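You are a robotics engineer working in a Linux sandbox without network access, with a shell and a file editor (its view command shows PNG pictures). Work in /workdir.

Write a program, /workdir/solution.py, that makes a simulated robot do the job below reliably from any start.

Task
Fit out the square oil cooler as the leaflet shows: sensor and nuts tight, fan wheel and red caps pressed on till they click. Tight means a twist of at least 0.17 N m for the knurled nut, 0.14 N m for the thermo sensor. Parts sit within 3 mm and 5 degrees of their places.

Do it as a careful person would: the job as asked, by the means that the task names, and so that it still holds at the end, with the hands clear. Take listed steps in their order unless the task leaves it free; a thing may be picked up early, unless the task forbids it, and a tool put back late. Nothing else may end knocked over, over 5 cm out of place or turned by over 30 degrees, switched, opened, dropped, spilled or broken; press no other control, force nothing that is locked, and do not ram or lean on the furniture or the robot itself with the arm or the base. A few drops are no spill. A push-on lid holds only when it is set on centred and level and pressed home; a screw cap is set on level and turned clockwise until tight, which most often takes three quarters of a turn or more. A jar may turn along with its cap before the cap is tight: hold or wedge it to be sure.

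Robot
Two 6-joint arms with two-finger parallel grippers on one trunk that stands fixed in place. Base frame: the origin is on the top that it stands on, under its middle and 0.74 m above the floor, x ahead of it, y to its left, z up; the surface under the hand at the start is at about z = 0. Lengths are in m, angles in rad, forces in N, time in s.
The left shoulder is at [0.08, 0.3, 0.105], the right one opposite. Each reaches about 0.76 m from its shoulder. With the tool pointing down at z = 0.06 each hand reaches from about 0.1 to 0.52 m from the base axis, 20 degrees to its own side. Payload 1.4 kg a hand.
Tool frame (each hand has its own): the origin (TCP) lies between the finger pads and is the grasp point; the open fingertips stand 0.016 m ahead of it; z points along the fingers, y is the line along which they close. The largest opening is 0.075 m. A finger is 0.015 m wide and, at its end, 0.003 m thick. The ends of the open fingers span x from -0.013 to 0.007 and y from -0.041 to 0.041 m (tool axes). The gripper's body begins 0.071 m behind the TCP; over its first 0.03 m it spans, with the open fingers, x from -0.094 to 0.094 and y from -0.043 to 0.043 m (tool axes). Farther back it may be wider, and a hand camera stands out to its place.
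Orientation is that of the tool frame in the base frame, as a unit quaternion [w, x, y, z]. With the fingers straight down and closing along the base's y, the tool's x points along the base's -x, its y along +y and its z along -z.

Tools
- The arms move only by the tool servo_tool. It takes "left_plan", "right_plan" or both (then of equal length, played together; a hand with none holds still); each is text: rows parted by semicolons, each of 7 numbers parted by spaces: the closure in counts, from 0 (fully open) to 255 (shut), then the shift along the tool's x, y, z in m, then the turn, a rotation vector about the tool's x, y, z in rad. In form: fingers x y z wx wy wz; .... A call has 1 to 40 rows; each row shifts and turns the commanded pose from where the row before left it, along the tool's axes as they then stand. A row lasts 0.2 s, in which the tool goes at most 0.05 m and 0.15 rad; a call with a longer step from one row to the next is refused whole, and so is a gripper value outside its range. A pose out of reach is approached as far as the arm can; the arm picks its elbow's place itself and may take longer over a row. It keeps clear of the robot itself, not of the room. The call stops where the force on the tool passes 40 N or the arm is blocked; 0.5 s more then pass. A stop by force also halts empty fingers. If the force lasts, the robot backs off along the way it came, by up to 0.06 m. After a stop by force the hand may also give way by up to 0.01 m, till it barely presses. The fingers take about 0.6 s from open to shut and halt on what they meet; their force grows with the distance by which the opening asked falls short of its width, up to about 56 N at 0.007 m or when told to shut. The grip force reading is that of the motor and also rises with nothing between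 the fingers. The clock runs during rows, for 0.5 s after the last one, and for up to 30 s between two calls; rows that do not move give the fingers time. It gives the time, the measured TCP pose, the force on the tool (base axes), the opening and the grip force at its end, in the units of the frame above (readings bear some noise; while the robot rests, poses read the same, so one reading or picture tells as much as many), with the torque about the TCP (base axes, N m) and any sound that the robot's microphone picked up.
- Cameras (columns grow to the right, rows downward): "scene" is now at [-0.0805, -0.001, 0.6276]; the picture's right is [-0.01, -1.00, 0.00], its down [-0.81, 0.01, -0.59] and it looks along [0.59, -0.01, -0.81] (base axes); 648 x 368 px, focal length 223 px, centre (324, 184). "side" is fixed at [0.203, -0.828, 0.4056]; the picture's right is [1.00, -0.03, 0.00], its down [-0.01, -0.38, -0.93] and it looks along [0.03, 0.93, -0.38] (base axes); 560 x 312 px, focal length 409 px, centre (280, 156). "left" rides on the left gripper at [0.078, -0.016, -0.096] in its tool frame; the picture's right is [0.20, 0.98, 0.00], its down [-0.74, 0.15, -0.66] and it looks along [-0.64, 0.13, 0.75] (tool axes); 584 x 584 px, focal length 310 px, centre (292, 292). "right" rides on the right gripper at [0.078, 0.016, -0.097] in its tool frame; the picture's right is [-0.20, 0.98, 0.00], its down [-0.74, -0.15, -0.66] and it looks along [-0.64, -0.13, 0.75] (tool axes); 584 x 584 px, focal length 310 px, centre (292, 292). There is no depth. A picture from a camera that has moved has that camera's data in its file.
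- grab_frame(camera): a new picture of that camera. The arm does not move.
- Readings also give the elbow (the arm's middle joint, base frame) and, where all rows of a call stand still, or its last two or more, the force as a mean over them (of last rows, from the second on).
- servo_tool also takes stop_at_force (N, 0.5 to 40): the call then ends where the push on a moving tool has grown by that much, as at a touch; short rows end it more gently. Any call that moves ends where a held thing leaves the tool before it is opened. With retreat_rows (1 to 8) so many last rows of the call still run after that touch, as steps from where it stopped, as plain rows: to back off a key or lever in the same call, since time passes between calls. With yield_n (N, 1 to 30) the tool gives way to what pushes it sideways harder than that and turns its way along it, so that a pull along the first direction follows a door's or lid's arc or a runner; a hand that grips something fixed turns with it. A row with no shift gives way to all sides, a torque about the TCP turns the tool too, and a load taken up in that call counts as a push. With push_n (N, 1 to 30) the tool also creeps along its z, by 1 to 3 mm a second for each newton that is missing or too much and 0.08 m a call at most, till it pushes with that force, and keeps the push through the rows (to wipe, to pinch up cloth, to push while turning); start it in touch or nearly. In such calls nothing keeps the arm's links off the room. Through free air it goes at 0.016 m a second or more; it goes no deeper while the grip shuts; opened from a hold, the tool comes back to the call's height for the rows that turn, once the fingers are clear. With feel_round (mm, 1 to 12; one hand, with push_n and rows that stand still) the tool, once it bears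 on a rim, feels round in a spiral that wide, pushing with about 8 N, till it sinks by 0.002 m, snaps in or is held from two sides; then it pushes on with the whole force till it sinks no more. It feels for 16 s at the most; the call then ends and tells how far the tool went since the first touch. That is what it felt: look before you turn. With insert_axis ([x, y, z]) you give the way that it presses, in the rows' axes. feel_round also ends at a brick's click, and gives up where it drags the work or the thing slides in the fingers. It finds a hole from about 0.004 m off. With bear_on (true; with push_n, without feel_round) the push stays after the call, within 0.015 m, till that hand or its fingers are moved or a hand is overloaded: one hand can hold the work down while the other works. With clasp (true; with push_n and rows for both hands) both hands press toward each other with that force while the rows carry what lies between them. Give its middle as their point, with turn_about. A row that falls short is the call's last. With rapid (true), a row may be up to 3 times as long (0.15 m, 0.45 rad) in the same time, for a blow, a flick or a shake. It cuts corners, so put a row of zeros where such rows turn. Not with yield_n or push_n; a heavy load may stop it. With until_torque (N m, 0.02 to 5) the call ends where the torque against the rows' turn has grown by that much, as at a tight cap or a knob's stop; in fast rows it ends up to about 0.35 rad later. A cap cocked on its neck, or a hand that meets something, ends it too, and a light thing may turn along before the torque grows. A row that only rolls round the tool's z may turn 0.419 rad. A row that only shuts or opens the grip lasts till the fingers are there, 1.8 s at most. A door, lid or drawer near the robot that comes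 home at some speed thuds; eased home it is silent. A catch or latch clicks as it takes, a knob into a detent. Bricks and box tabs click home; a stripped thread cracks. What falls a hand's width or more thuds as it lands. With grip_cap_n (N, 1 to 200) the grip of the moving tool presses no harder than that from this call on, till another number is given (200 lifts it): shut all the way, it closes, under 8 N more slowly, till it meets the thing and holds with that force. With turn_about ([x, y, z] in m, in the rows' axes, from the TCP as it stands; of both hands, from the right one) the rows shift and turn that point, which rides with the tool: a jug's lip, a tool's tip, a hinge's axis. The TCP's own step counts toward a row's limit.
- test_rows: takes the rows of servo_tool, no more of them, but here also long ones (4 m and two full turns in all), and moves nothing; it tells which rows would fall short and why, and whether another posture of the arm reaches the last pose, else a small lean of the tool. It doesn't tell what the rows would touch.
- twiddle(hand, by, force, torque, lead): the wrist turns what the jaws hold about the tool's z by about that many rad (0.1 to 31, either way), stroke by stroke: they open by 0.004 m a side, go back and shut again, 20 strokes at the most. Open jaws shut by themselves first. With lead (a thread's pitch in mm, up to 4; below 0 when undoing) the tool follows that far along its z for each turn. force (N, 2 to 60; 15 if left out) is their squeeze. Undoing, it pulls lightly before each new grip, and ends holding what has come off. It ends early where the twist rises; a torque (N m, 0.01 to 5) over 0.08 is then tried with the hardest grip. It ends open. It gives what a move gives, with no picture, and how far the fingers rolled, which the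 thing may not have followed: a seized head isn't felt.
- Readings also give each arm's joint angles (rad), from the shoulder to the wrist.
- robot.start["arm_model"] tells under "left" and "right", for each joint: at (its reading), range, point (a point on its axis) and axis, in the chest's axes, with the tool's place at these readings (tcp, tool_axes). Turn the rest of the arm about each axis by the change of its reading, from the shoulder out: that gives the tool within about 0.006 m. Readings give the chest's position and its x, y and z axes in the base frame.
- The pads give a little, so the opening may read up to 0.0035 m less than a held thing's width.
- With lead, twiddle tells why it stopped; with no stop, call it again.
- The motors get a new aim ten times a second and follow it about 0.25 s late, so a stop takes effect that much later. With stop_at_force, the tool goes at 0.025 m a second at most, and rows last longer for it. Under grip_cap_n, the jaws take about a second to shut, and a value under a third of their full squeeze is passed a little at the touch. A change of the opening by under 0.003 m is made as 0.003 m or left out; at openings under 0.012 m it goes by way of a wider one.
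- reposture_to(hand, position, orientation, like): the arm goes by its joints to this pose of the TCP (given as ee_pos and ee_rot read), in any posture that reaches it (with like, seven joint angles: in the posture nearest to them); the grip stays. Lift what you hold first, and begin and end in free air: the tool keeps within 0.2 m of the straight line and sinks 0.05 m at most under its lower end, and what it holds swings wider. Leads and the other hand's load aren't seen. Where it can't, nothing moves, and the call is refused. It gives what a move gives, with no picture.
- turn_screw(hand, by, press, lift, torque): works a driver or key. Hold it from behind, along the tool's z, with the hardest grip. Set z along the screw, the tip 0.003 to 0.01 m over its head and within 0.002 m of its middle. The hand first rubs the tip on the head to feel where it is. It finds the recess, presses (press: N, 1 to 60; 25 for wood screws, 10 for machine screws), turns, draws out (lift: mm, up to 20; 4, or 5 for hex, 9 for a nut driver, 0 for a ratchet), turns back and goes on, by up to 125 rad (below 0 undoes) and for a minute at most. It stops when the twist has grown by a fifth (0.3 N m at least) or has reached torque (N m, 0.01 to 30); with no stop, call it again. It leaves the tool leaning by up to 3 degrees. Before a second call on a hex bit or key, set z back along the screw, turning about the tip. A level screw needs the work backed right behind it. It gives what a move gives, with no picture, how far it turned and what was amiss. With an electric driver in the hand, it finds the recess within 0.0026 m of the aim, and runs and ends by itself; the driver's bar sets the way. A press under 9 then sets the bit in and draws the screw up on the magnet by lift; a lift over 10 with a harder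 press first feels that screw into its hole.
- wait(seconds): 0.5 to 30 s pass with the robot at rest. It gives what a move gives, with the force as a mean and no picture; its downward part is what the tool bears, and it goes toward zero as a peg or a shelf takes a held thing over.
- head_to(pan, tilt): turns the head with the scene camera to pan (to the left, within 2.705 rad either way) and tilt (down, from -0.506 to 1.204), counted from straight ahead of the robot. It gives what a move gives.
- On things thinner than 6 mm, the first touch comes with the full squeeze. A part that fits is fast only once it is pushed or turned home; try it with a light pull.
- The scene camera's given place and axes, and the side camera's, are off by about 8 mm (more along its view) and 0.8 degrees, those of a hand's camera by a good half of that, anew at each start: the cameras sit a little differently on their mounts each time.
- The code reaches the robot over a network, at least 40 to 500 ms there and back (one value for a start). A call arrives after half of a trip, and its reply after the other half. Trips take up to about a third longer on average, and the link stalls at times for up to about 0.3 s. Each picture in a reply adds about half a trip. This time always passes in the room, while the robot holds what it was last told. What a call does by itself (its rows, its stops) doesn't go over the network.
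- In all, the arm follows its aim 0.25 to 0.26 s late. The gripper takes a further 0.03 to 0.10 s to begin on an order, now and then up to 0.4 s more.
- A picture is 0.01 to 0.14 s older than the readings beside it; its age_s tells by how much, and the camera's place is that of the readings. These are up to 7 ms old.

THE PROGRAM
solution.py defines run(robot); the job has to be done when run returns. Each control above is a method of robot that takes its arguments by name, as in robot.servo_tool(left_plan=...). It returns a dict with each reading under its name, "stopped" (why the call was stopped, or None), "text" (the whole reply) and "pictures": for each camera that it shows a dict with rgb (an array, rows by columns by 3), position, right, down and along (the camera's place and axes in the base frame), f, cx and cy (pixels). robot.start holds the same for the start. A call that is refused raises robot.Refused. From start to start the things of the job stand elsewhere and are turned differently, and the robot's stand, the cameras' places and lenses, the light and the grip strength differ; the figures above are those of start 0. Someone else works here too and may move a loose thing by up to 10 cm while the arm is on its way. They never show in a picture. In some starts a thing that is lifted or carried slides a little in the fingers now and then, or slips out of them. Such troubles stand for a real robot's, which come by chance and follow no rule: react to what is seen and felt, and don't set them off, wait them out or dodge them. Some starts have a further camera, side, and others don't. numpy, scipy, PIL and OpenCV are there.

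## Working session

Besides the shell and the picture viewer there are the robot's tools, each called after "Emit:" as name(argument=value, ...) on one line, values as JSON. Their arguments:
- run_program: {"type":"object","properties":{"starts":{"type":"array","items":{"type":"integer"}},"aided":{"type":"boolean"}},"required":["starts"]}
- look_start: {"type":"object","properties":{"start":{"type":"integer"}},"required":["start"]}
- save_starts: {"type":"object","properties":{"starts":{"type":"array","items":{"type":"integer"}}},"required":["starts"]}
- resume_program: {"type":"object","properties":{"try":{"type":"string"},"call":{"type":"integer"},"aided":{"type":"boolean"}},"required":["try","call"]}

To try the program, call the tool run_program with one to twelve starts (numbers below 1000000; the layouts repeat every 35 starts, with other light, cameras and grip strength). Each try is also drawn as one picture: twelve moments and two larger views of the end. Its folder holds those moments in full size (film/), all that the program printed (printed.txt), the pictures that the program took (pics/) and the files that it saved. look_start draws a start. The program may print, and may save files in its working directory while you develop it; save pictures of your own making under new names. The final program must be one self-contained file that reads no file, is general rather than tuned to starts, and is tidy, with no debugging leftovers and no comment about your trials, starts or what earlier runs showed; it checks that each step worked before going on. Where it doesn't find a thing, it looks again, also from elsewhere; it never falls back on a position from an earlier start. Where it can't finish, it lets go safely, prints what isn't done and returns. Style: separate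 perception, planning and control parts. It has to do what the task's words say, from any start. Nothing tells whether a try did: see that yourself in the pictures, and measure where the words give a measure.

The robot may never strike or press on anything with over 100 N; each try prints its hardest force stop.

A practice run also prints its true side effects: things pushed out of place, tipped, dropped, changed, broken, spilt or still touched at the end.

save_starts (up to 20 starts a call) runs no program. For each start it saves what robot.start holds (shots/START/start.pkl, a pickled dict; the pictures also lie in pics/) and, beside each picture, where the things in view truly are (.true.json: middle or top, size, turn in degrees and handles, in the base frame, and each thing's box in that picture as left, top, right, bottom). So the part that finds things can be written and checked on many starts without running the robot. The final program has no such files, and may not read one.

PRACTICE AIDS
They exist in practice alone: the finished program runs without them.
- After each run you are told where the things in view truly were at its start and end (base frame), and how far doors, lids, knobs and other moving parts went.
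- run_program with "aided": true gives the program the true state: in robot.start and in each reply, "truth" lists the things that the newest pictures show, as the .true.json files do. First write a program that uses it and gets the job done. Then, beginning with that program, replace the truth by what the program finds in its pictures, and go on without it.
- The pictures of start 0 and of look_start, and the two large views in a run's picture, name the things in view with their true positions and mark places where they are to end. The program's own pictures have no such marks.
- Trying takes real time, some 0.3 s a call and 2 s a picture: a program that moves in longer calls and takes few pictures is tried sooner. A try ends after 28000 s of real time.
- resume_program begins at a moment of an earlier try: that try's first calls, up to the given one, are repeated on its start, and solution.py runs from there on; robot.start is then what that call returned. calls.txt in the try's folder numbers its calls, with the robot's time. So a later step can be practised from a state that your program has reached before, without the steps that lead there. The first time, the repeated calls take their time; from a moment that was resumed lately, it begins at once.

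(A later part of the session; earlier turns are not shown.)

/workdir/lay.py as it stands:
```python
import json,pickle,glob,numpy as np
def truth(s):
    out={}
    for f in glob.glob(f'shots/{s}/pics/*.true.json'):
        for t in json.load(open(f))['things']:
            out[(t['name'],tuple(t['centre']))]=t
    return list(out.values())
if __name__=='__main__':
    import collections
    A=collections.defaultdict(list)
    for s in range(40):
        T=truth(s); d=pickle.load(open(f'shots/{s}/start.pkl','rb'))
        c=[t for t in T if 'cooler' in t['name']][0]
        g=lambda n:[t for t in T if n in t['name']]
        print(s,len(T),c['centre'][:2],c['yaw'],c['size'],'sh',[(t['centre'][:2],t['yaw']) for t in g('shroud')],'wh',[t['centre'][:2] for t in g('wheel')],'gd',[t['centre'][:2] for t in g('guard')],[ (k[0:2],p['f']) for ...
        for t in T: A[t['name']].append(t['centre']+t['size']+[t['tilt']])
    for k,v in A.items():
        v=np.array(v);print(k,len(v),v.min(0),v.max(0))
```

```bash
cd /workdir && cat src/k_job.py; cat dev2.py dev3.py ptest.py lg.sh
```

```text
# ======================================================================================
# The job
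# ======================================================================================

PITCHES = {SENSOR: 1.5 * MM, NUT: 1.1 * MM}
PRESSED = (CAP, WHEEL)


class Job:
    def __init__(self, robot):
        self.robot, self.scene = robot, Scene(robot)
        self.arms = {hand: Arm(robot, self.scene, side) for side, hand in self.scene.hands.items()}
        self.chance = np.random.default_rng(0)
        self.seats = []

    # ---- looking ----

    def use(self, hand):
        """The arm of a hand, with the other one out of its way."""
        for other, arm in self.arms.items():
            if other is not hand and norm(other.posture - PARKED) > 0.15:
                arm.travel(PARKED)
        return self.arms.get(hand)

    def survey(self):
        scene = self.scene
        view = scene.view("scene")
        for pan in (0.4, 0.0, 0.8, -0.3):
            if find_room(view):
                break
            scene.note(self.robot.head_to(pan=pan, tilt=0.9))
            view = scene.look("scene")
        if not find_room(view):
            raise Setback("the bench and its leaflets are not to be seen")
        discover(view)
        for side in BASES:
            scene.view(side).review(1.0)
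            discover(scene.view(side))
        self.use(None)
        discover(scene.look("scene"))
        self.find(scene.cooler)
        self.search([thing for thing in scene.things if thing.kind in PARTS], 10, Search(scene, self.chance))
        self.seats = leaflet_seats(scene)

    def search(self, things, looks, search):
        for _ in range(looks):
            if all(thing.known for thing in things):
                break
            hand, posture = search.next_view()
            self.use(hand).travel(posture)
            view = self.scene.look(hand.side)
            view.review(1.0)
            discover(view)
            search.note_view(hand)

    def find(self, thing):
        if not thing.known:
            self.search([thing], 12, Search(self.scene, self.chance, thing))
        if not thing.known:
            raise Setback(f"the {thing.kind.name} is not to be found")

    def look_at_part(self, arm, thing):
        view = self.scene.look(arm.side)
        there = thing.known = view.locate(thing)
        view.review(0.26, [thing])
        discover(view)
        if not there:
            raise Setback(f"the {thing.kind.name} is not where it was")

    def look_at_work(self, arm):
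        """Locates the cooler and the large parts on it."""
        scene, view = self.scene, self.scene.look(arm.side)
        parts = [seat.thing for seat in self.seats if seat.done and seat.kind in (SHROUD, MOTOR, GUARD)]
        found = [view.locate(scene.cooler)] + [view.locate(part, spread(*[0] * 6)) for part in parts]
        if not any(found):
            scene.cooler.known = False
            raise Setback("the oil cooler is not where it was")
        return view

    def look_at_load(self, arm, seat):
        thing = arm.load
        if seat.entry:
            view = self.look_at_work(arm)
        else:
            view = self.scene.look(arm.side)
            view.review(0.35)
            discover(view)
        slide = adjoint(inverse(thing.local) @ pose(PINCH))
        thing.loosen(slide @ spread(*mm(0.4, 0.3, 0.3), *[0.4 * DEG] * 3) @ slide.T)
        if not view.locate(thing, slide @ spread(*mm(4, 1, 4), *np.array([3, 10, 5]) * DEG) @ slide.T):
            raise Setback(f"the {thing.kind.name} is not to be seen in the fingers")

    # ---- taking and setting down ----

    def take(self, thing, seat):
        planner = MovePlanner(self.scene, thing, seat)
        move, hold, clear = planner.plan(), planner.hold, planner.clear
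        arm = self.use(move.hand)

        def tool(height):
            return raised(thing.frame() @ move.grip, height)

        arm.queue_opening(hold.opening)
        arm.travel(arm.posture_for(tool(clear + HOVER)))
        self.look_at_part(arm, thing)
        if not planner.taking_ease(move.hand, tool(0)[None]).all():
            raise Setback(f"the {thing.kind.name} needs another grip")
        arm.glide(tool(clear + 3 * MM), 6 * MM)
        self.look_at_part(arm, thing)
        arm.glide(tool(4 * MM), 5 * MM)
        arm.glide(tool(0.7 * MM), 2 * MM)
        if norm(arm.lag()) < 5 * MM:
            arm.shut(hold.force)
        if abs(move.hand.width - hold.width) > 4.5 * MM:
            arm.open(hold.opening)
            arm.rise(clear + HOVER, 0)
            raise Setback(f"the fingers did not get hold of the {thing.kind.name}")
        thing.pass_to(move.hand)
        nudge = adjoint(inverse(thing.local) @ pose(PINCH))
        thing.loosen(nudge @ spread(*mm(0.8, 1.5, 0.3), 1 * DEG, 1 * DEG, 3 * DEG * bool(thing.kind.folds)) @ nudge.T)
        arm.rise(clear + HOVER, 0)

    def set_down(self, move):
        arm, seat = self.arms[move.hand], move.seat
        thing = arm.load

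        def tool(height):
            return raised(seat.frame(move.turn), height) @ inverse(thing.local)

        arm.travel(arm.posture_for(tool(seat.entry + HOVER)))
        self.look_at_load(arm, seat)
        if seat.entry:
            self.enter(arm, seat, tool)
        elif self.scene.clearance(seat.place) < thing.kind.radius + 3 * MM:
            raise Setback("the spot on the bench is not free")
        else:
            arm.glide(tool(6 * MM), 5 * MM)
        if thing.kind in PRESSED:
            seat.done = self.press(arm, tool)
        else:
            arm.glide(tool(seat.stop - 2.5 * MM), 5 * MM, 0)
        arm.glide(tool(seat.offset(thing)[2, 3]), 8 * MM, 0)
        self.release(arm, seat)

    def enter(self, arm, seat, tool):
        """Brings the held part a little way onto its guide. Where it catches, lifts it and aims anew."""
        thing, depth = arm.load, min(7 * MM, seat.entry - seat.stop)
        arm.glide(tool(seat.entry + 10 * MM), 4 * MM)
        for nudge in [np.zeros(3)] * 2 + list(ring(0.8, 0, 4)) + list(ring(1.5, 0, 5)):
            arm.glide(shifted(tool(seat.entry + 5 * MM), nudge), 1.7 * MM)
            self.look_at_load(arm, seat)
            arm.glide(shifted(tool(seat.entry + 2 * MM), nudge), 1.2 * MM)
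            arm.glide(shifted(tool(seat.entry - 6.5 * MM), nudge), 1.4 * MM, 0.5)
            if seat.offset(thing)[2, 3] < seat.entry - depth / 2:
                return
            arm.glide(tool(seat.entry + 10 * MM), 6 * MM, 0)
        raise Setback(f"the {thing.kind.name} does not go on")

    def press(self, arm, tool):
        """Presses ever harder, and tells whether the part clicked home."""
        for beyond in mm(10, 15, 20, 25, 30, 36, 42, 50):
            reply = arm.glide(tool(-beyond), 2.5 * MM, 0)
            clicked = "snap" in reply["text"] or "click" in reply["text"]
            if clicked or reply["stopped"] or arm.hand.force[2] > 33:
                return clicked
        return False

    def release(self, arm, seat):
        """Lets go, draws back and checks that the part sits where it should."""
        thing, kind = arm.load, seat.kind
        height = seat.offset(thing)[2, 3]
        if seat.entry:
            rest = seat.stop if kind in PITCHES else 0
            thing.put(seat.host, upright(*seat.place + UP * rest, yaw_of(seat.offset(thing))),
                      spread(*mm(0.6, 0.6, 0.4), 0.3 * DEG, 0.3 * DEG, 0.6 * MM / kind.radius))
            seat.thing = thing
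        else:
            thing.put(seat.host, upright(*thing.place[:2], 0, yaw_of(thing.frame())), flat_spread(4 * MM, 3 * DEG))
        arm.open(HOLDS[kind].width + 10 * MM)
        arm.rise(max(seat.entry - height, kind.height) - HOLDS[kind].height + 15 * MM, 0.7)
        if seat.entry:
            self.inspect(arm, seat, seat.stop if kind in PITCHES else 0)
        else:
            self.look_at_part(arm, thing)

    def inspect(self, arm, seat, height):
        thing = seat.thing
        seen = self.look_at_work(arm).locate(thing, spread(*mm(2, 2, 6), *[4 * DEG] * 3))
        offset = raised(seat.offset(thing), -height)
        sits = seen and norm(offset[:3, 3]) < 3 * MM and tilt_of(offset) < 5 * DEG
        if seat.done or sits and thing.kind not in PRESSED:
            seat.done = thing.kind not in PITCHES
        else:
            thing.pass_to(self.scene.base)
            seat.thing, thing.known = None, seen
            raise Setback(f"the {thing.kind.name} is not home")

    # ---- screwing ----

    def tighten(self, seat):
        """Turns a part down its thread stroke by stroke, until it withstands a slow, firm twist."""
        thing, hold, swing = seat.thing, HOLDS[seat.kind], plan_swing(self.scene, seat)
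        arm, pitch, opening = self.use(swing.hand), PITCHES[seat.kind], hold.width + 10 * MM
        clear = seat.kind.height - hold.height + HOVER

        def tool(heading, above=0.0):
            height = np.clip(seat.offset(thing)[2, 3], 0, seat.stop) + above
            return seat.frame() @ tool_over(hold.point(swing.lean) + UP * height, heading, swing.lean)

        def heading():
            middle = (swing.first + swing.last) / 2
            return middle + yaw_of(swing.hand.frame() @ inverse(tool(middle)))

        def regrip(force):
            start = swing.first
            if seat.kind.folds:
                start -= (start - yaw_of(seat.offset(thing)) - 30 * DEG) % (60 * DEG)
            arm.queue_poses(tool(line_of(heading(), start, 0.3), 1 * MM), 3)
            arm.queue_poses([tool(start)])
            arm.shut(force)

        def stroke(end, step, torque):
            start = heading()
            arm.queue_poses(tool(line_of(start, end, step), -2 * MM), 3)
            stopped = "torque" in (arm.play(until_torque=torque)["stopped"] or "")
            angle = heading() - start
            height = max(0, seat.offset(thing)[2, 3] + pitch * angle / (2 * np.pi))
            thing.local = upright(*seat.place + UP * height, heading() - 30 * DEG)
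            thing.loosen(spread(0, 0, 0.3 * MM, 0, 0, 5 * DEG))
            arm.queue_opening(opening)
            return stopped, -angle

        def sight():
            seen = self.look_at_work(arm).locate(thing, spread(*mm(1, 1, 3), 2 * DEG, 2 * DEG, 20 * DEG))
            return seen and seat.offset(thing)[2, 3] < 2.5 * MM

        arm.queue_opening(opening)
        arm.travel(arm.posture_for(tool(swing.home, clear)))
        sight()
        arm.glide(tool(swing.home, clear - 10 * MM), 5 * MM)
        arm.glide(tool(swing.home, 1 * MM), 5 * MM)
        arm.trim(0.6)
        left, tight = 2 * np.pi * (seat.stop / pitch + 2), False
        while left > 0 and not tight:
            regrip(25)
            stopped, angle = stroke(swing.last, 0.24, 0.3)
            left -= max(angle, 0.5)
            if stopped or left <= 0:
                arm.play()
                sight()
                arm.trim(1)
                regrip(45)
                tight, _ = stroke(heading() - 0.45, 0.025, 0.35)
                arm.play()
                arm.trim(1)
        arm.queue_poses(tool(line_of(heading(), swing.home, 0.14), 1 * MM))
        arm.glide(tool(swing.home, clear), 8 * MM, 0)
        seat.done = sight() and tight
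        if not seat.done:
            raise Setback(f"the {seat.kind.name} is not tight")

    # ---- the whole ----

    def advance(self, seat, aside):
        """Does the next thing that a seat needs."""
        scene = self.scene
        self.find(scene.cooler)
        held = [arm.load for arm in self.arms.values() if arm.load]
        if held:
            self.set_down(MovePlanner(scene, held[0], seat).plan(aside))
        elif seat.thing and seat.kind in PITCHES:
            self.tighten(seat)
        elif seat.thing:
            seat.done = True
        else:
            loose = [thing for thing in scene.all(seat.kind) if thing.parent is scene.base]
            thing = min(loose, key=lambda thing: (not thing.known, stretch(scene, thing)))
            self.find(thing)
            self.take(thing, seat)

    def fit(self, seat):
        in_a_row, trouble = 0, None
        for _ in range(24):
            try:
                self.advance(seat, in_a_row >= 2)
                in_a_row = 0
            except Setback as setback:
                print(f"Trying again: {setback}.")
                in_a_row, trouble = in_a_row + 1, setback
                for arm in self.arms.values():
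                    arm.withdraw()
            if seat.done:
                return
            if in_a_row > 4:
                break
        raise trouble or Setback(f"the {seat.kind.name} does not get to its place")

    def finish(self):
        """Sets down what is still held, and takes the hands away."""
        for arm in self.arms.values():
            if arm.load:
                seat = next(seat for seat in self.seats if not seat.done)
                self.set_down(MovePlanner(self.scene, arm.load, seat).plan(aside=True))
        self.use(None)


def run(robot):
    job = Job(robot)
    try:
        job.survey()
        for seat in job.seats:
            job.fit(seat)
    except (Setback, robot.Refused) as setback:
        print(f"Giving up: {setback}.")
    try:
        job.finish()
    except (Setback, robot.Refused) as setback:
        print(f"The hands are not clear: {setback}.")
    missing = [seat.kind.name for seat in job.seats if not seat.done] if job.seats else ["everything"]
    print("Not done: " + ", ".join(missing) + "." if missing else "The oil cooler is fitted out.")
"""development harness: logging robot wrapper, truth seeding"""
import sys,pickle,re,os,time,json,glob
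sys.path.insert(0,'/workdir')
import lib
from lib import *
NAMES={'square oil cooler':COOLER,**{k.name:k for k in PARTS+CLUTTER}}
class Log:
    def __init__(s,robot):
        s.robot=robot;s.start=robot.start;s.f=open('out.txt','w');s.n=0;s.views=[];s.scene=None;s.truth=robot.start.get('truth');s.t0=time.time();s.arms={};s.last=robot.start;s.calls=[]
    def say(s,*a): print(*a,file=s.f,flush=True)
    def __getattr__(s,name):
        def call(**k):
            r=getattr(s.robot,name)(**k);s.n+=1
            if r.get('truth'): s.truth=r['truth']
            s.calls.append((s.n,name,k,{a:b for a,b in r.items() if a not in('pictures','truth')},{h:a.aim for h,a in s.arms.items()}))
            if name=='grab_frame' and 'heard' in r['text']: s.say('HEARD',r['text'])
            if name=='grab_frame': s.say(f'#{s.n} pic {k["camera"]} view',len(s.views));s.pic=r['pictures'][k['camera']];s.reply={a:b for a,b in {**getattr(s,'last'),**r}.items() if a not in('pictures','truth')};return r
            s.last=r;h=k.get('hand') or ('right' if 'right_plan' in k else 'left')
            known=('time','left_','right_','chest','head','left joints','right joints','stops so')
            extra=[l for l in r['text'].split('\n') if not l.startswith(known)]
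            o={a:(round(b,3) if isinstance(b,float) else b) for a,b in k.items() if not a.endswith('plan') and a!='hand'}
            s.say(f'#{s.n} t{r["time"]:.0f}',h[0],name[:5],k.get(h+'_plan','').count(';')+1,o or '','p',np.round(np.array(r[h+'_ee_pos'])*1e3,1),'F',r[h+'_wrist_force'],r[h+'_ft_torque'],'w',round(r[h+'_width']*1e3,1),r[h+'_grip_force'],extra or '')
            return r
        return call
    def save(s): pickle.dump(s.calls,open('calls.pkl','wb'));pickle.dump(s.start,open('start.pkl','wb'));pickle.dump(s.views,open('views.pkl','wb'));print('calls',s.n,'views',len(s.views),'real s',round(time.time()-s.t0))
def fmt(T):
    return '(%.1f %.1f %.1f | tilt %.1f %.1f yaw %.1f)'%(*T[:3,3]/MM,T[0,2]/DEG,T[1,2]/DEG,yaw_of(T)/DEG)
def true_of(log,thing,place=None):
    place=thing.place if place is None else place
    c=[t for t in log.truth or [] if NAMES.get(t['name']) is thing.kind]
    if not c: return None
    return min(c,key=lambda t:norm(np.array(t['centre'])-place))
def tfmt(t): return t and 'true %s z%s tilt %s yaw %s'%(np.array(t['centre'][:2])*1e3,np.array(t['foot_top_z'])*1e3,t['tilt'],t['yaw'])
def hook(log,M=lib):
    if not hasattr(M,'_orig'): M._orig=(M.Scene.look,M.View.match,M.View.locate)
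    look,match,locate=M._orig
    def look2(self,name):
        v=look(self,name)
        v.rec=dict(reply=log.reply,n=log.n,name=name,pic=log.pic,cam=v.camera.frame(),fits=[],truth=log.truth,hands={h:(H.posture,H.width,H.frame()) for h,H in self.hands.items()},things=[(t.kind.name,t.frame()) for t in self.things if t.known]);log.views.append(v.rec);return v
    def match2(self,thing,*a,**k):
        g=thing.frame(self.camera);d=thing.doubt(self.camera);f=match(self,thing,*a,**k);self.last=f
        if hasattr(self,'rec'): self.rec['fits'].append(dict(kind=thing.kind.name,guess=g,cov=d,frame=f.frame,support=f.support,share=f.share,held=isinstance(thing.parent,M.Hand),tool=inverse(self.camera.local),others=[(t.kind.name,t.frame(self.camera)) for t in self.scene.things if t.known and t is not thing]))
        return f
    def locate2(self,thing,*a,**k):
        self.last=None;g=thing.frame(self.camera);ok=locate(self,thing,*a,**k);f=self.last
        if f is not None and f.share>0: log.say('    %s %s sup %.2f share %.2f sur %.1f d%s'%(thing.kind.name,'ok' if ok else 'NO',f.support,f.share,f.surprise,np.round(to_twist(inverse(g)@thing.frame(self.camera))[:3]/MM,1)),fmt(thing.frame()),tfmt(true_of(log,thing)) or '')
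        if hasattr(self,'rec'): self.rec['cam']=self.camera.frame()
        return ok
    M.Scene.look,M.View.match,M.View.locate=look2,match2,locate2
def start_no(): return int(re.search(r'start(\d+)',os.getcwd()).group(1))
YL=dict(enumerate(np.array([55,55,65,75,55,65,60,75,65,75,65,65,65,70,60,65,55,65,55,75,55,55,60,65,55,65,95,70,75,75,75,60,60,65,65])/100))
def seed(scene,s):
    T={}
    for f in glob.glob(f'/workdir/shots/{s%35}/pics/*.true.json'):
        for t in json.load(open(f))['things']: T[(t['name'],tuple(t['centre']))]=t
    for t in T.values():
        k=NAMES.get(t['name'])
        if k: [x for x in scene.all(k) if not x.known][0].put(scene.base,upright(*t['centre'][:2],0,(t['yaw']+13*(k is WHEEL))*DEG),flat_spread(1*MM,1*DEG if k.folds else 1e-4))
    y=YL.get(s%35,.55)
    scene.all(BENCH)[0].put(scene.base,upright(-.05*(s%35 in(14,27)),y),flat_spread(0,0))
    for l,(x,dy) in zip(scene.all(LEAFLET),json.load(open('/workdir/leaf.json'))[str(s%35)]): l.put(scene.base,upright(x,y+dy),flat_spread(0,0))
def begin(robot,seeded=True):
    log=Log(robot);hook(log);scene=Scene(log);arms={h:Arm(log,scene,h) for h in BASES}
    if seeded: seed(scene,start_no())
    for h,H in scene.hands.items(): log.say('calib',h,scene.calibrate(H,Picture(robot.start['pictures'][h])))
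    return log,scene,arms
"""runs the program (src/*.py) with logging"""
from dev2 import *
import builtins
def logged(robot,M=lib,patch=None):
    log=Log(robot);log.Refused=robot.Refused;hook(log,M)
    def wrap_(cls,name,desc):
        f=getattr(cls,name)
        def g(self,*a,**k):
            log.say(name.upper(),desc(self,*a,**k));return f(self,*a,**k)
        setattr(cls,name,g)
    J=M.Job;ini=J.__init__
    def init(self,r): ini(self,r);log.arms={a.side:a for a in self.arms.values()};log.job=self
    J.__init__=init
    wrap_(J,'take',lambda s,t,seat:t.kind.name+' '+fmt(t.frame())+' real %d cpu %d'%(time.time()-log.t0,time.process_time()))
    wrap_(J,'search',lambda s,ts,*a:[t.kind.name for t in ts if not t.known][:3])
    wrap_(J,'release',lambda s,arm,seat:fmt(seat.offset(arm.load)))
    pl=M.MovePlanner.plan
    def plan(self,*a,**k):
        t=time.process_time();m=pl(self,*a,**k);log.say('PLAN',m.hand.side,'score %.2f lean %.0f'%(m.score,180-tilt_of(m.grip)/DEG),'seat' if m.seat.entry else 'RELAY',np.round(m.seat.place*1e3),'cpu %.1f'%(time.process_time()-t));return m
    M.MovePlanner.plan=plan
    ps=M.plan_swing
    def ps2(*a):
        w=ps(*a);log.say('SWING',w.hand.side,'lean %.0f arc %.0f'%(w.lean/DEG,(w.first-w.last)/DEG));return w
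    M.plan_swing=ps2
    gl=M.Arm.glide
    def glide(self,*a,**k):
        r=gl(self,*a,**k);log.say('   lag',np.round(self.lag()*1e3,1));return r
    M.Arm.glide=glide
    ds=M.Finder.discover
    def discover(self,*a,**k):
        b=set(self.scene.known());r=ds(self,*a,**k)
        for t in self.scene.known():
            if t not in b: log.say('    FOUND',t.kind.name,fmt(t.frame()),tfmt(true_of(log,t)))
        return r
    M.Finder.discover=discover
    def pr(*a): log.say('PRINT',*a);builtins.print(*a)
    M.print=pr
    if patch: patch(M,log)
    try: M.run(log)
    finally: log.save()
"""plans the whole job on every layout, kinematically"""
import os;os.environ['OMP_NUM_THREADS']=os.environ['OPENBLAS_NUM_THREADS']='1'
from dev2 import *
from multiprocessing import Pool
class R: pass
def make(s):
    r=R();r.start=pickle.load(open(f'shots/{s}/start.pkl','rb'));sc=Scene(r);seed(sc,s)
    for h in sc.hands.values(): h.posture=PARKED.copy();h.unsettle(0)
    return sc
def go(sc,h,T,w):
    q=h.posture_for(T);h.width=w;way=Space(sc,h,w).route(h.posture,q);h.posture=q;h.unsettle(0);return len(way)
def one(s):
    sc=make(s);out=[];t0=time.time()
    for seat in leaflet_seats(sc):
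        loose=[t for t in sc.all(seat.kind) if t.parent is sc.base and t.known]
        if not loose: out.append('?');continue
        t=min(loose,key=lambda t:stretch(sc,t));txt=seat.kind.name.split()[1][:2];hold=HOLDS[t.kind]
        try:
            for _ in range(4):
                p=MovePlanner(sc,t,seat);m=p.plan();txt+='%s%d'%(m.hand.side[0].upper(),m.score*10);h=m.hand
                go(sc,h,raised(t.frame()@m.grip,p.clear+HOVER),hold.opening)
                t.put(h,inverse(m.grip),flat_spread(0,0));m=MovePlanner(sc,t,seat).plan()
                go(sc,h,raised(m.seat.frame(m.turn),m.seat.entry+HOVER)@m.grip,hold.width)
                t.put(m.seat.host,pose(m.seat.place)@turned(2,m.turn),flat_spread(0,0))
                if m.seat is seat: break
            else: txt+=' LOOP'
            seat.thing=t
            if t.kind in PITCHES: w=plan_swing(sc,seat);txt+='/%d'%((w.first-w.last)/DEG/10+.5)
        except Setback as e:
            txt+=' FAIL(%s %s)'%(str(e)[:16],np.round(t.place[:2],2));t.put(seat.host,pose(seat.place),flat_spread(0,0))
            for h in sc.hands.values(): h.posture=PARKED.copy()
        out.append(txt)
    return '%d %.0fs '%(s,time.time()-t0)+' '.join(x for x in out if re.search(r'[LR][0-2]|FAIL|LOOP|/\d$|\?',x))
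if __name__=='__main__':
    for l in Pool(2).imap(one,eval(sys.argv[1]) if sys.argv[1:] else range(35)): print(l)
#!/bin/bash
# lg.sh run from to  : compact log
sed -n "/$2/,/${3:-ZZZZ}/p" runs/$1/out.txt | sed -E 's/; the commanded.*//; s/ +/ /g; s/ servo//; s/, /,/g; s/\[ /[/g; s/\| tilt/t/; s/ yaw [-0-9.]+$//; s/.until_torque.:/T/; s/,.rapid.: True//; s/.grip_cap_n.:/G/; s/\((left|right) hand\)//; s/pic (l|r)[a-z]+ view/view/; s/ sup / /; s/share //' | sed -z 's/\n lag/ lag/g; s/\(view [0-9]*\)\n/\1/g' | cut -c1-${W:-170}
```

View /workdir/start0/pics/000_scene.png

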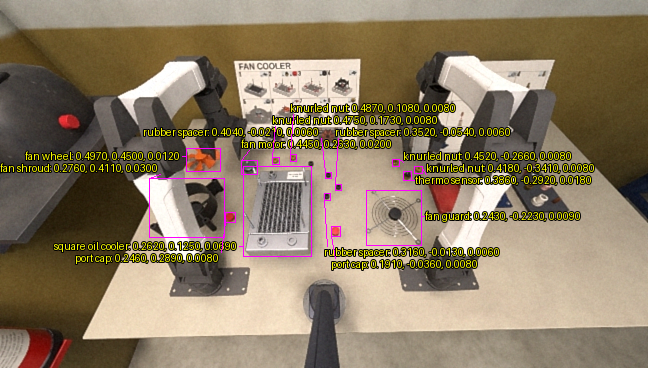

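```bash
cd /workdir && ls runs/ && ls runs/016_start3 && cat plotlay.py lib.py ed.py fake.py | head -150
```

```text
003_start0
004_start0
005_start1
005_start10
005_start6
006_start14
007_start16
008_start0
008_start16
008_start6
008_start8
009_start27
009_start8
010_start13
010_start27
010_start8
011_start27
012_start13
013_start13
014_start13
015_start0
015_start1
015_start14
015_start16
015_start2
015_start26
015_start27
015_start3
015_start4
015_start5
015_start6
015_start7
016_start0
016_start1
016_start3
016_start6
017_start0
calls.txt
film
film.png
out.txt
pics
printed.txt
solution.py
start.pkl
views.pkl
from lay import truth
import cv2,numpy as np
S=230
tiles=[]
for s in range(35):
    im=np.full((200,320,3),255,np.uint8)
    P=lambda x,y:(int(215-y*S),int(185-x*S))
    for y in(.3,-.3):
        cv2.circle(im,P(.06,y),9,(0,0,0),-1); cv2.circle(im,P(.06,y),int(.5*S),(200,200,200),1)
    for t in truth(s):
        x,y,_=t['centre'];n=t['name']
        if 'cooler' in n:
            a=np.radians(t['yaw']);R=np.array([[np.cos(a),-np.sin(a)],[np.sin(a),np.cos(a)]])
            pts=[P(*(R@np.array([i*.138,j*.086])+[x,y])) for i,j in((1,1),(1,-1),(-1,-1),(-1,1))]
            cv2.polylines(im,[np.array(pts)],True,(100,100,100),1);cv2.line(im,pts[0],pts[1],(255,0,0),2)
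        else:
            col={'fan shroud':(0,0,0),'fan motor':(200,150,0),'fan guard':(150,150,150),'rubber spacer':(0,0,0),'fan wheel':(0,120,255),'knurled nut':(0,200,220),'port cap':(0,0,255),'thermo sensor':(0,160,0)}[n]
            cv2.circle(im,P(x,y),int(t['size'][0]/2*S+.5),col,-1 if t['size'][0]<.06 else 1)
    cv2.putText(im,str(s),(3,15),0,.5,(0,0,0));cv2.rectangle(im,(0,0),(319,199),(0,0,0))
    tiles.append(im)
cv2.imwrite('v/a.png',np.vstack([np.hstack(tiles[i:i+5]) for i in range(0,35,5)]))
import glob,pickle,sys,os
exec(compile(''.join(open(f).read() for f in sorted(glob.glob('/workdir/src/*.py'))),'/workdir/all.py','exec'))
open('/workdir/all.py','w').write(''.join(open(f).read() for f in sorted(glob.glob('/workdir/src/*.py'))))
from mont import mont
np.set_printoptions(precision=2,suppress=True,linewidth=190)
def draw(pic,items,scale=2,gamma=.75,crop=None):
    im=((pic.rgb[...,::-1]/255.)**gamma*255).astype('u1')
    im=cv2.resize(im,None,fx=scale,fy=scale,interpolation=cv2.INTER_CUBIC)
    for k,it in enumerate(items):
        o=Outline(pic,*it)
        for p in o.pixels: cv2.circle(im,tuple(int(v) for v in np.round(((p+.5)*scale-.5)*8)),7,[(0,255,0),(255,0,255),(255,255,0),(0,0,255)][k%4],-1,cv2.LINE_AA,3)
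    if crop is not None:
        x,y,r=[int(v*scale) for v in crop];im=np.pad(im,((r,r),(r,r),(0,0)))[max(y,0):y+2*r,max(x,0):x+2*r]
    return im
def fit_dims(make,d,views,free,widths=(2.5,1.5,1.0,.8,.8),sig=3.,verbose=True):
    """views: dicts with pic, guess, cov, covers, (twist); make(d,view)->solids ; d in mm"""
    d=dict(d);d0=dict(d)
    for w in widths:
        H=np.eye(len(free))/sig**2;g=np.array([d0[k]-d[k] for k in free])/sig**2
        for v in views:
            S=make(d,v)
            f=settle_outline(v['pic'],S,v['guess'],v['cov'],v['covers'],v.get('twist',np.zeros(6)),(w,));v['fit']=f
            tw=v['twist']=to_twist(inverse(v['guess'])@f.frame)
            o=Outline(v['pic'],S,f.frame,v['covers'])
            if len(o)<8: continue
            off,wt=o.edges(int(2.5*w+2));b=wt*np.exp(-.5*(off/w)**2);tot=b.sum(1);want=(b*off).sum(1)/(tot+1e-9);tr=tot/(tot+.25)
            v['res']=(o.stroke,b.max(1),want)
            tr=tr/(.3*w*w*(1+np.bincount(o.stroke,tr)[o.stroke]/8))
            eye=inverse(f.frame)[:3,3];Jd=[]
            for k in free:
                for eps in(1e-3,-1e-3):
                    P=np.vstack([s[0] for so in make({**d,k:d[k]+eps},v) for s in so.strokes(eye)])
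                    if len(P)==len(o.shown):break
                Jd.append(((v['pic'].project(apply(f.frame,P[o.shown]))-o.pixels)*o.inward).sum(1)/eps)
            Jd=np.array(Jd).T;Jp=o.slope;K=np.linalg.inv(v['cov'])
            A=(Jp.T*tr)@Jp+K;B=(Jp.T*tr)@Jd;gp=(Jp.T*tr)@want-K@tw
            H+=(Jd.T*tr)@Jd-B.T@np.linalg.solve(A,B);g+=(Jd.T*tr)@want-B.T@np.linalg.solve(A,gp)
        for k,s in zip(free,np.linalg.solve(H,g)): d[k]+=s
        if verbose: print(w,'support',round(np.mean([v['fit'].support for v in views]),3))
    print(', '.join(f'{k}={d[k]:.2f}' for k in free));print(np.sqrt(np.diag(np.linalg.inv(H))))
    st,b,wn=[np.concatenate([v['res'][i] for v in views if 'res' in v]) for i in range(3)]
    print(' '.join(f'{i}:{b[st==i].mean():.2f}/{(b*wn)[st==i].sum()/(b[st==i].sum()+1e-9):.1f}' for i in np.unique(st)))
    return d
def V(*a): return np.array(a,float)*MM

def joint_twists(side, angles):
    return np.array([adjoint(frame)[:, 3 + axis] for frame, axis in zip(link_frames(side, angles), AXES)]).T
def sub(f,a,b,n=1):
    s=open(f).read();assert a in s,(f,a);open(f,'w').write(s.replace(a,b) if n==0 else s.replace(a,b,n))
"""dry run: ideal kinematics, start pictures only"""
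import sys,os,pickle;sys.path.insert(0,'/workdir')
from lib import *
class Fake:
    class Refused(Exception): pass
    def __init__(s,n):
        s.start=pickle.load(open(f'/workdir/shots/{n}/start.pkl','rb'));s.r=dict(s.start,stopped=None,text='')
        s.T={h:pose(s.r[h+'_ee_pos'],Rotation.from_quat(np.roll(s.r[h+'_ee_rot'],-1)).as_matrix()) for h in BASES}
    def servo_tool(s,**k):
        for h in BASES:
            for row in filter(None,k.get(h+'_plan','').split(';')):
                v=np.array(row.split(),float);p=3 if k.get('rapid') else 1;assert norm(v[1:4])<.05*p and norm(v[4:])<.15*p
                s.T[h]=s.T[h]@from_twist(v[1:]);s.r['time']+=.2;s.r[h+'_width']=max(.075*(1-v[0]/255),getattr(s,'w',0))
            s.r[h+'_ee_pos']=list(s.T[h][:3,3]);s.r[h+'_ee_rot']=np.roll(Rotation.from_matrix(s.T[h][:3,:3]).as_quat(),1)
        s.r['time']+=.8;return dict(s.r)
    def grab_frame(s,camera): return dict(s.r)
    def head_to(s,**k): return dict(s.r)
if __name__=='__main__':
    import solution;os.makedirs('/tmp/x_start0',exist_ok=True);os.chdir('/tmp/x_start0');solution.run(Fake(0))
```

```bash
cd /workdir && head -c 900 runs/016_start3/calls.txt; echo; ./lg.sh 016_start3 "TAKE fan wheel" "TAKE fan guard" | head -90; cat cfit.py
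```

```text
1 10.8 s servo_tool
2 13.2 s servo_tool
3 13.3 s grab_frame
4 17.5 s servo_tool
5 17.6 s grab_frame
6 22.7 s servo_tool
7 28.8 s servo_tool
8 28.9 s grab_frame
9 33.1 s servo_tool
10 33.3 s grab_frame
11 39.3 s servo_tool
12 39.5 s grab_frame
13 46.9 s servo_tool
14 47.0 s grab_frame
15 53.5 s servo_tool
16 56.8 s servo_tool
17 57.0 s grab_frame
18 61.4 s servo_tool
19 65.0 s servo_tool
20 65.1 s grab_frame
21 71.3 s servo_tool
22 71.5 s grab_frame
23 75.8 s servo_tool
24 75.9 s grab_frame
25 80.6 s servo_tool
26 83.7 s servo_tool
27 83.9 s grab_frame
28 88.0 s servo_tool
29 91.9 s servo_tool
30 92.1 s grab_frame
31 94.1 s servo_tool
32 94.3 s grab_frame
33 96.9 s servo_tool
34 98.0 s servo_tool
35 99.7 s servo_tool
36 101.4 s servo_tool
37 108.6 s servo_tool
38 108.8 s grab_frame
39 110.8 s servo_tool
40 112.3 s servo_tool
41 112.5 s grab_frame
42 114.3 s servo_tool
43 116.4 s servo_too
TAKE fan wheel (585.3 619.0 -0.0 t -0.0 0.0 yaw 25.3) real 887 cpu 52
PLAN left score 0.50 lean 40 seat [0. 0. 28.] cpu 0.1
#272 t529 l 29 p [586.5 623.7 74.6] F [-8.2,-5.4,-1.6] [-0.01,-0.01,0.04] w 58.0 0.1 
#273 view 66 fan wheel ok 0.71 1.00 sur 1.3 d[1.3 2.1 3.3] (585.3 619.0 -0.0 t -0.0 0.0 yaw 25.3) true [588. 623.] z[0. 24.] tilt 0
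#274 t530 l 3 p [579.2 620.1 43.3] F [0.1,-0.9,-0.4] [-0.05,0.03,0.0] w 58.0 0.0  lag [-1.8 -2.3 -6.4]
#275 view 67 fan wheel ok 0.64 0.94 sur 0.8 d[0. 1.3 0.5] (585.2 619.0 -0.0 t -0.0 -0.0 yaw 25.3) true [588. 623.] z[0. 24.] tilt 0
#276 t532 l 2 p [581. 622. 37.9] F [7.8,3.4,1.3] [-0.06,0.07,0.02] w 58.0 0.1  lag [0.6 -0.6 -3.6]
#277 t533 l 3 p [582. 621.8 36.8] F [-1.6,-1.7,0.4] [0.01,-0.09,0.03] w 58.0 0.3  lag [1.6 0.1 -0.8]
#278 t535 l 1 {G 50} p [581.4 621.5 37.2] F [-3.3,-1.6,-0.2] [0.05,-0.09,0.02] w 39.6 53.9 
#279 t536 l 3 p [576.9 618.4 58. ] F [-0.3,0.2,-2.6] [-0.01,-0.07,0.01] w 39.6 54.2  lag [-3.7 -3.3 -7.8]
PLAN left score 0.70 lean 41 seat [0. 0. 28.] cpu 0.0
#280 t542 l 26 p [316. 290.8 156.1] F [0.3,-0.2,0.0] [-0.01,-0.01,0.03] w 39.6 53.8 
#281 view 68 oil cooler ok 0.54 0.08 sur 0.5 d[0.3 -0.1 0.2] (320.7 287.8 -0.1 t -0.0 0.0 yaw -90.3) true [325. 290.] z[0. 138.] tilt 0
 fan shroud ok 0.59 0.46 sur 0.8 d[-0.2 -0.2 -0.3] (320.9 288.3 57.3 t 0.1 0.1 yaw -0.1) true [325. 290.] z[57. 117.] tilt 0
 fan motor ok 0.65 0.48 sur 0.9 d[-0. -0.1 0.1] (321.1 287.9 61.3 t 0.3 0.2 yaw 10.0) true [326. 290.] z[61. 101.] tilt 0
 fan wheel ok 0.68 0.86 sur 1.4 d[0.2 -0.5 1.2] (318.8 288.8 120.8 t -0.0 -0.3 yaw -5.0) true [323. 291.] z[120. 145.] tilt 1
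#282 t545 l 3 p [317.8 292.5 148. ] F [0.2,-1.5,0.2] [0.03,0.04,0.04] w 39.6 53.9  lag [-0.8 1.3 1.4]
#283 t547 l 3 p [317.6 292.9 142.9] F [0.2,-0.5,1.2] [0.0,0.06,0.03] w 39.6 54.3  lag [-1.1 1.6 1.3]
#284 view 69 oil cooler NO 0.53 0.03 sur 1.9 d[0. 0. 0.] (320.8 287.8 -0.1 t -0.0 0.0 yaw -90.3) true [325. 290.] z[0. 138.] tilt 0
 fan shroud ok 0.69 0.47 sur 0.9 d[-0.3 0.9 -0.2] (320.9 288.3 57.4 t 0.1 0.1 yaw -0.1) true [325. 290.] z[57. 117.] tilt 0
 fan motor ok 0.61 0.16 sur 1.5 d[-0.1 -0. -0.1] (321.1 287.8 61.2 t 0.3 0.2 yaw 10.0) true [326. 290.] z[61. 101.] tilt 0
 fan wheel ok 0.65 0.84 sur 0.1 d[0.1 0.1 0.2] (320.6 288.8 108.1 t -0.0 -0.0 yaw -10.1) true [325. 291.] z[107. 132.] tilt 0
#285 t549 l 4 p [318. 292.7 139. ] F [-0.4,-1.4,1.2] [0.0,0.06,0.04] w 39.6 54.2  lag [-0.3 0.5 0.9]
#286 t552 l 7 p [318.6 291.8 134.3] F [-0.7,-0.7,5.3] [0.01,0.09,-0.02] w 39.6 54.2  lag [0.3 -0.3 4.7]
#287 t553 l 3 p [319.1 292.1 144. ] F [-1.4,0.4,-2.6] [0.0,-0.05,0.01] w 39.6 54.5  lag [0.7 0. -2. ]
#288 t554 l 3 p [318.9 292.1 141.6] F [0.1,0.1,0.7] [0.0,0.08,-0.02] w 39.6 54.1  lag [0.4 0.1 0.5]
#289 view 70 oil cooler NO 0.46 0.04 sur 1.6 d[0. 0. 0.] (320.8 287.8 -0.1 t -0.0 0.0 yaw -90.3) true [325. 290.] z[0. 138.] tilt 0
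 fan shroud ok 0.67 0.45 sur 0.5 d[0.1 -0.6 0.1] (320.9 288.3 57.4 t 0.0 0.1 yaw -0.1) true [325. 290.] z[57. 117.] tilt 0
 fan motor ok 0.59 0.16 sur 1.2 d[0.1 0.2 0. ] (321.1 287.9 61.2 t 0.3 0.3 yaw 10.0) true [326. 290.] z[61. 101.] tilt 0
 fan wheel ok 0.68 0.84 sur 0.0 d[-0. 0. 0.] (321.5 288.5 106.5 t 0.4 0.2 yaw -10.1) true [326. 290.] z[105. 131.] tilt 1
#290 t557 l 3 p [318. 292.2 138.1] F [0.2,0.1,1.4] [0.01,0.09,-0.04] w 39.6 54.5  lag [-0.6 0.5 -0.1]
#291 t559 l 7 p [318.5 291.2 134.4] F [-0.1,0.7,3.9] [-0.06,0.12,-0.02] w 39.6 54.2  lag [-0. -0.5 4.5]
#292 t560 l 3 p [318.4 291.6 145.2] F [-1.6,0.7,-2.6] [0.0,-0.03,0.02] w 39.6 54.2  lag [-0.2 -0.1 -1.1]
#293 t561 l 3 p [319.2 291.9 142.8] F [-1.0,-0.7,1.2] [0.0,0.03,-0.04] w 39.6 54.0  lag [0. -0.4 1.6]
#294 view 71 oil cooler NO 0.53 0.03 sur 1.5 d[-0. 0. -0.] (320.8 287.8 -0.1 t -0.0 0.0 yaw -90.3) true [325. 290.] z[0. 138.] tilt 0
 fan shroud ok 0.66 0.44 sur 0.4 d[0.1 -0.1 0. ] (320.9 288.3 57.4 t 0.1 0.1 yaw -0.1) true [326. 290.] z[57. 117.] tilt 0
 fan motor ok 0.54 0.20 sur 0.7 d[-0. 0.1 -0. ] (321.1 287.9 61.2 t 0.3 0.3 yaw 10.0) true [326. 290.] z[61. 101.] tilt 0
 fan wheel ok 0.66 0.84 sur 0.0 d[-0. -0. -0.] (321.8 288.2 107.8 t 0.2 0.4 yaw -9.9) true [327. 290.] z[107. 132.] tilt 0
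#295 t564 l 3 p [319. 292.4 138.5] F [-1.0,-0.8,0.6] [0.03,0.06,0.02] w 39.6 53.7  lag [-0.3 0.1 0.3]
#296 t566 l 7 p [319.5 292.4 134.8] F [-1.2,-1.2,6.1] [-0.04,0.12,0.05] w 39.6 54.1  lag [0.3 0.1 5. ]
#297 t568 l 3 p [318.9 290.9 144.4] F [-1.4,1.0,-3.2] [0.01,-0.07,-0.08] w 39.6 54.1  lag [0.2 -0.8 -1.8]
#298 t569 l 3 p [318.9 292.2 143.6] F [1.8,0.2,1.3] [-0.01,0.04,0.04] w 39.6 53.7  lag [0.7 -0.1 2.4]
#299 view 72 oil cooler NO 0.53 0.04 sur 1.7 d[0. 0. 0.] (320.8 287.8 -0.1 t -0.0 0.0 yaw -90.3) true [325. 290.] z[0. 138.] tilt 0
 fan shroud ok 0.63 0.43 sur 0.4 d[0.2 0.5 0. ] (320.9 288.3 57.4 t 0.1 0.1 yaw -0.1) true [326. 290.] z[57. 117.] tilt 0
 fan motor ok 0.56 0.24 sur 1.0 d[0.1 0.2 -0. ] (321.1 288.0 61.2 t 0.3 0.2 yaw 9.9) true [326. 290.] z[61. 101.] tilt 0
 fan wheel ok 0.65 0.85 sur 0.0 d[-0. -0. 0.] (321.1 288.0 108.6 t 0.4 0.3 yaw -9.9) true [326. 290.] z[107. 133.] tilt 1
#300 t572 l 3 p [317.9 294.1 136.5] F [1.3,-0.9,1.5] [0.02,0.1,0.05] w 39.6 54.0  lag [-0.5 1.1 -1.7]
#301 t574 l 7 p [318.8 293.2 134.6] F [-0.3,-0.6,4.1] [-0.01,0.11,0.03] w 39.6 53.5  lag [0.5 0.3 4.8]
#302 t575 l 3 p [318.7 292.4 144.7] F [-1.9,0.6,-2.1] [-0.05,-0.06,-0.02] w 39.6 54.1  lag [-0.2 0.1 -1.5]
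#303 t576 l 3 p [318.8 291.1 142. ] F [0.7,0.7,1.0] [0.01,0.03,-0.04] w 39.6 54.0  lag [0.5 -0.5 0.8]
#304 view 73 oil cooler NO 0.52 0.03 sur 1.8 d[0. 0. 0.] (320.8 287.8 -0.1 t -0.0 0.0 yaw -90.3) true [325. 290.] z[0. 138.] tilt 0
 fan shroud ok 0.66 0.43 sur 1.0 d[0.3 -1.3 0.3] (320.9 288.2 57.4 t 0.1 0.1 yaw -0.1) true [326. 290.] z[57. 117.] tilt 0
 fan motor ok 0.58 0.15 sur 0.8 d[-0. 0. -0.] (321.1 288.0 61.2 t 0.3 0.2 yaw 9.9) true [326. 290.] z[61. 101.] tilt 0
 fan wheel ok 0.66 0.83 sur 0.0 d[0.1 -0. 0. ] (321.1 288.3 106.8 t 0.2 0.2 yaw -9.9) true [326. 290.] z[106. 131.] tilt 0
#305 t579 l 3 p [318.4 290.6 139.4] F [1.2,0.4,2.0] [0.04,0.07,-0.05] w 39.6 53.9  lag [-0.1 0.2 1. ]
#306 t581 l 7 p [318.8 290.9 134.6] F [-0.5,-0.2,4.2] [0.03,0.09,-0.01] w 39.6 53.4  lag [0.4 0.5 4.6]
#307 t582 l 3 p [319.5 291.4 144.8] F [-0.4,0.2,-2.7] [0.01,-0.12,-0.03] w 39.6 53.9  lag [0.5 0.2 -1.5]
#308 t584 l 4 p [319.4 290.3 141. ] F [1.3,1.6,1.2] [0.0,0.07,-0.05] w 39.6 54.5  lag [-0.1 -0.5 -0.3]
#309 view 74 oil cooler NO 0.57 0.03 sur 1.4 d[0. 0. 0.] (320.8 287.8 -0.1 t -0.0 0.0 yaw -90.3) true [325. 290.] z[0. 138.] tilt 0
 fan shroud ok 0.65 0.45 sur 0.6 d[0.1 -0.6 -0. ] (320.9 288.2 57.4 t 0.1 0.1 yaw -0.1) true [326. 290.] z[57. 117.] tilt 0
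 fan motor ok 0.57 0.15 sur 0.4 d[-0. 0. -0.] (321.1 288.0 61.1 t 0.3 0.3 yaw 9.9) true [326. 290.] z[61. 101.] tilt 0
 fan wheel ok 0.67 0.82 sur 0.0 d[-0. -0. -0.] (321.6 287.5 105.9 t 0.5 0.2 yaw -10.2) true [327. 289.] z[104. 131.] tilt 1
#310 t587 l 3 p [319.4 291.3 137.8] F [1.5,-0.8,2.7] [0.01,0.1,0.04] w 39.6 54.5  lag [-0.2 0.9 -0.4]
#311 t589 l 7 p [319.4 290.5 134.7] F [-1.1,0.8,5.7] [-0.01,0.14,-0.06] w 39.6 54.1  lag [-0.1 0.1 4.9]
#312 t590 l 3 p [319.4 291.6 145.4] F [-2.3,-0.8,-4.5] [-0.02,-0.06,0.0] w 39.6 53.8  lag [0.4 0.4 -0.9]
#313 t592 l 4 p [320.2 291.5 142.9] F [-0.7,0.3,2.0] [0.0,0.04,0.03] w 39.6 54.2  lag [0.1 -0.9 1.8]
#314 view 75 oil cooler NO 0.49 0.04 sur 1.2 d[0. 0. 0.] (320.8 287.8 -0.1 t -0.0 0.0 yaw -90.3) true [325. 290.] z[0. 138.] tilt 0
 fan shroud ok 0.65 0.43 sur 0.4 d[0.2 0.4 0.2] (320.9 288.2 57.4 t 0.1 0.1 yaw -0.1) true [326. 290.] z[57. 117.] tilt 0
 fan motor ok 0.50 0.24 sur 1.1 d[0.1 0.1 0.1] (321.2 288.1 61.1 t 0.3 0.3 yaw 9.9) true [326. 290.] z[61. 101.] tilt 0
 fan wheel ok 0.66 0.85 sur 0.0 d[-0.1 0. -0. ] (322.2 287.7 107.7 t 0.6 0.2 yaw -10.0) true [327. 290.] z[106. 132.] tilt 1
#315 t594 l 3 p [320.3 294. 138.6] F [-0.7,-0.9,1.0] [-0.02,0.04,0.03] w 39.6 53.7  lag [-0.1 1. 0.2]
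#316 t596 l 7 p [320. 293.2 135.8] F [-1.6,-0.4,5.2] [0.0,0.15,0.04] w 39.6 53.6  lag [-0.3 0.3 5.8]
#317 t598 l 3 p [319. 292.3 145.9] F [-1.7,0.0,-3.0] [0.01,-0.04,0.01] w 39.6 54.5  lag [-0.1 0.3 -0.5]
#318 t599 l 4 p [318.7 292.9 144.1] F [-0.2,-0.8,0.8] [-0.02,0.05,-0.01] w 39.6 53.9  lag [0.1 -0.6 2.8]
#319 view 76 oil cooler NO 0.50 0.04 sur 0.8 d[0. 0. 0.] (320.8 287.8 -0.1 t -0.0 0.0 yaw -90.3) true [325. 290.] z[0. 138.] tilt 0
 fan shroud ok 0.67 0.47 sur 0.6 d[0.3 -0.3 -0.1] (320.9 288.2 57.3 t 0.1 0.1 yaw -0.2) true [326. 290.] z[57. 117.] tilt 0
 fan motor ok 0.57 0.21 sur 0.9 d[0.1 0.1 0.1] (321.2 288.1 61.2 t 0.3 0.3 yaw 9.9) true [326. 290.] z[61. 101.] tilt 0
 fan wheel ok 0.63 0.85 sur 0.0 d[-0. -0. 0.] (320.9 289.3 109.1 t -0.1 0.2 yaw -10.1) true [326. 291.] z[108. 133.] tilt 0
#320 t602 l 3 p [318.3 293.1 139.2] F [1.0,0.6,0.5] [0.01,0.06,0.04] w 39.6 53.9  lag [-0.6 -0.2 1. ]
#321 t604 l 7 p [318.6 293.2 134. ] F [-0.9,-1.5,4.7] [0.04,0.11,0.02] w 39.6 53.9  lag [-0.2 -0.1 4.2]
#322 t605 l 3 p [319.7 292.1 144. ] F [-1.2,0.1,-3.1] [0.03,-0.06,0.02] w 39.6 53.6  lag [0.5 0.3 -2.2]
#323 t607 l 4 p [316.9 292.2 141.5] F [1.2,-1.3,1.8] [-0.01,0.05,0.0] w 39.6 53.9  lag [-0.8 0.3 0.4]
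#324 view 77 oil cooler NO 0.50 0.03 sur 2.1 d[-0. -0. 0.] (320.8 287.8 -0.1 t -0.0 0.0 yaw -90.3) true [325. 290.] z[0. 138.] tilt 0
 fan shroud ok 0.67 0.50 sur 0.7 d[0. -0.6 0.3] (320.9 288.2 57.3 t 0.1 0.1 yaw -0.2) true [326. 290.] z[57. 117.] tilt 0
 fan motor ok 0.63 0.12 sur 0.5 d[-0. 0. -0.] (321.2 288.1 61.1 t 0.3 0.3 yaw 9.9) true [326. 290.] z[61. 101.] tilt 0
 fan wheel ok 0.66 0.79 sur 0.1 d[0.1 -0. -0. ] (319.3 289.1 106.2 t 0.3 0.2 yaw -9.8) true [324. 291.] z[105. 131.] tilt 1
#325 t609 l 3 p [317.7 291.7 139.8] F [0.7,0.7,1.1] [0.0,-0.01,0.05] w 39.6 53.9  lag [0.2 0.3 1.3]
#326 t612 l 7 p [317.9 291.3 130.8] F [-0.1,-0.6,1.6] [0.0,0.06,-0.03] w 39.6 53.6  lag [0.5 -0.1 0.8]
#327 t614 l 7 p [318.3 291.2 124.8] F [-4.2,0.2,9.2] [0.12,0.21,0.0] w 39.6 53.6  lag [-0.6 -0.2 10.3]
#328 t615 l 3 p [318.1 291. 123.4] F [-6.4,1.3,12.9] [0.09,0.32,-0.01] w 39.6 54.1  lag [-0.7 -0.6 13.9]
from dev2 import *
T=[];D=[]
for run in glob.glob(f'runs/{sys.argv[1]}*'):
    for n,name,k,r,aims in pickle.load(open(run+'/calls.pkl','rb')):
        if name!='servo_tool' or r['stopped']: continue
        side='left' if 'left_plan' in k else 'right'
        P=pose(r[side+'_ee_pos'],Rotation.from_quat(np.roll(r[side+'_ee_rot'],-1)).as_matrix());q=joint_angles(side,P)
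        J=adjoint(pose(-P[:3,3]))@joint_twists(side,q);w=np.r_[r[side+'_wrist_force'],r[side+'_ft_torque']]
        if norm(w[:3])>float(sys.argv[2]): T.append(J.T@w);D.append(q-joint_angles(side,aims[side]))
T=np.array(T);D=np.array(D)
for j in range(6):
    p=np.polyfit(D[:,j],T[:,j],1);print(j,p,'sd dq',D[:,j].std().round(4),'res',(T[:,j]-np.polyval(p,D[:,j])).std().round(3),len(T))
```

```bash
cd /workdir && time python3 ptest.py && python3 plotlay.py && cat leaf.json | head -c 600
```

```text
0 8s spL7 FAIL(no free way for  [ 0.32 -0.01])
1 9s 
2 5s 
3 6s 
4 6s 
5 6s 
6 5s 
7 6s wh FAIL(there is no way  [0.62 0.61])
8 10s caL7 FAIL(no free way for  [0.34 0.14])
9 4s sp FAIL(there is no way  [0.62 0.02])
10 4s 
11 25s spL0L0L0L0 LOOP nuL5/8 nu FAIL(there is no way  [ 0.63 -0.06])
12 4s nu FAIL(there is no way  [ 0.69 -0.08])
13 5s 
14 14s spR1 FAIL(no free way for  [ 0.53 -0.1 ]) spR2 FAIL(no free way for  [ 0.62 -0.11]) nuL4 FAIL(no free way for  [ 0.25 -0.26])
15 5s 
16 4s 
17 4s 
18 5s 
19 5s se FAIL(there is no way  [0.59 0.02])
20 5s 
21 5s 
22 6s guL7 FAIL(no free way for  [ 0.22 -0.18])
23 4s 
24 5s 
25 10s nuR2/17
26 4s wh FAIL(there is no way  [0.62 0.82])
27 11s nuR3 FAIL(no free way for  [ 0.55 -0.02])
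28 5s nu FAIL(there is no way  [0.7  0.04])
29 9s se FAIL(there is no way  [0.66 0.02]) nuR2L8/19
30 6s 
31 5s 
32 9s 
33 6s 
34 5s 
{"0": [[0.5357639075546023, -0.4876008716205362], [0.4999361796906629, -1.1126219766887693], [-0.009247137365497551, 0.0012482676282628002]], "1": [[0.533958742097925, -0.47460916693909583], [0.507923897735475, -1.1170283761199562], [0.01009322776409144, 0.002076801417639107]], "2": [[0.5374664495360827, -0.4853650861436623], [0.5012238059962402, -1.1107626982552574], [0.004165186849310512, 0.003488711281720569]], "3": [[0.5351222126950232, -0.476106621622327], [0.5006473273866684, -1.110030528508326], [0.0049831823984135964, -0.0010783386307748888]], "4": [[0.532275854286919, -0.4750928173901
real	2m3.273s
user	3m25.637s
sys	0m31.727s
```

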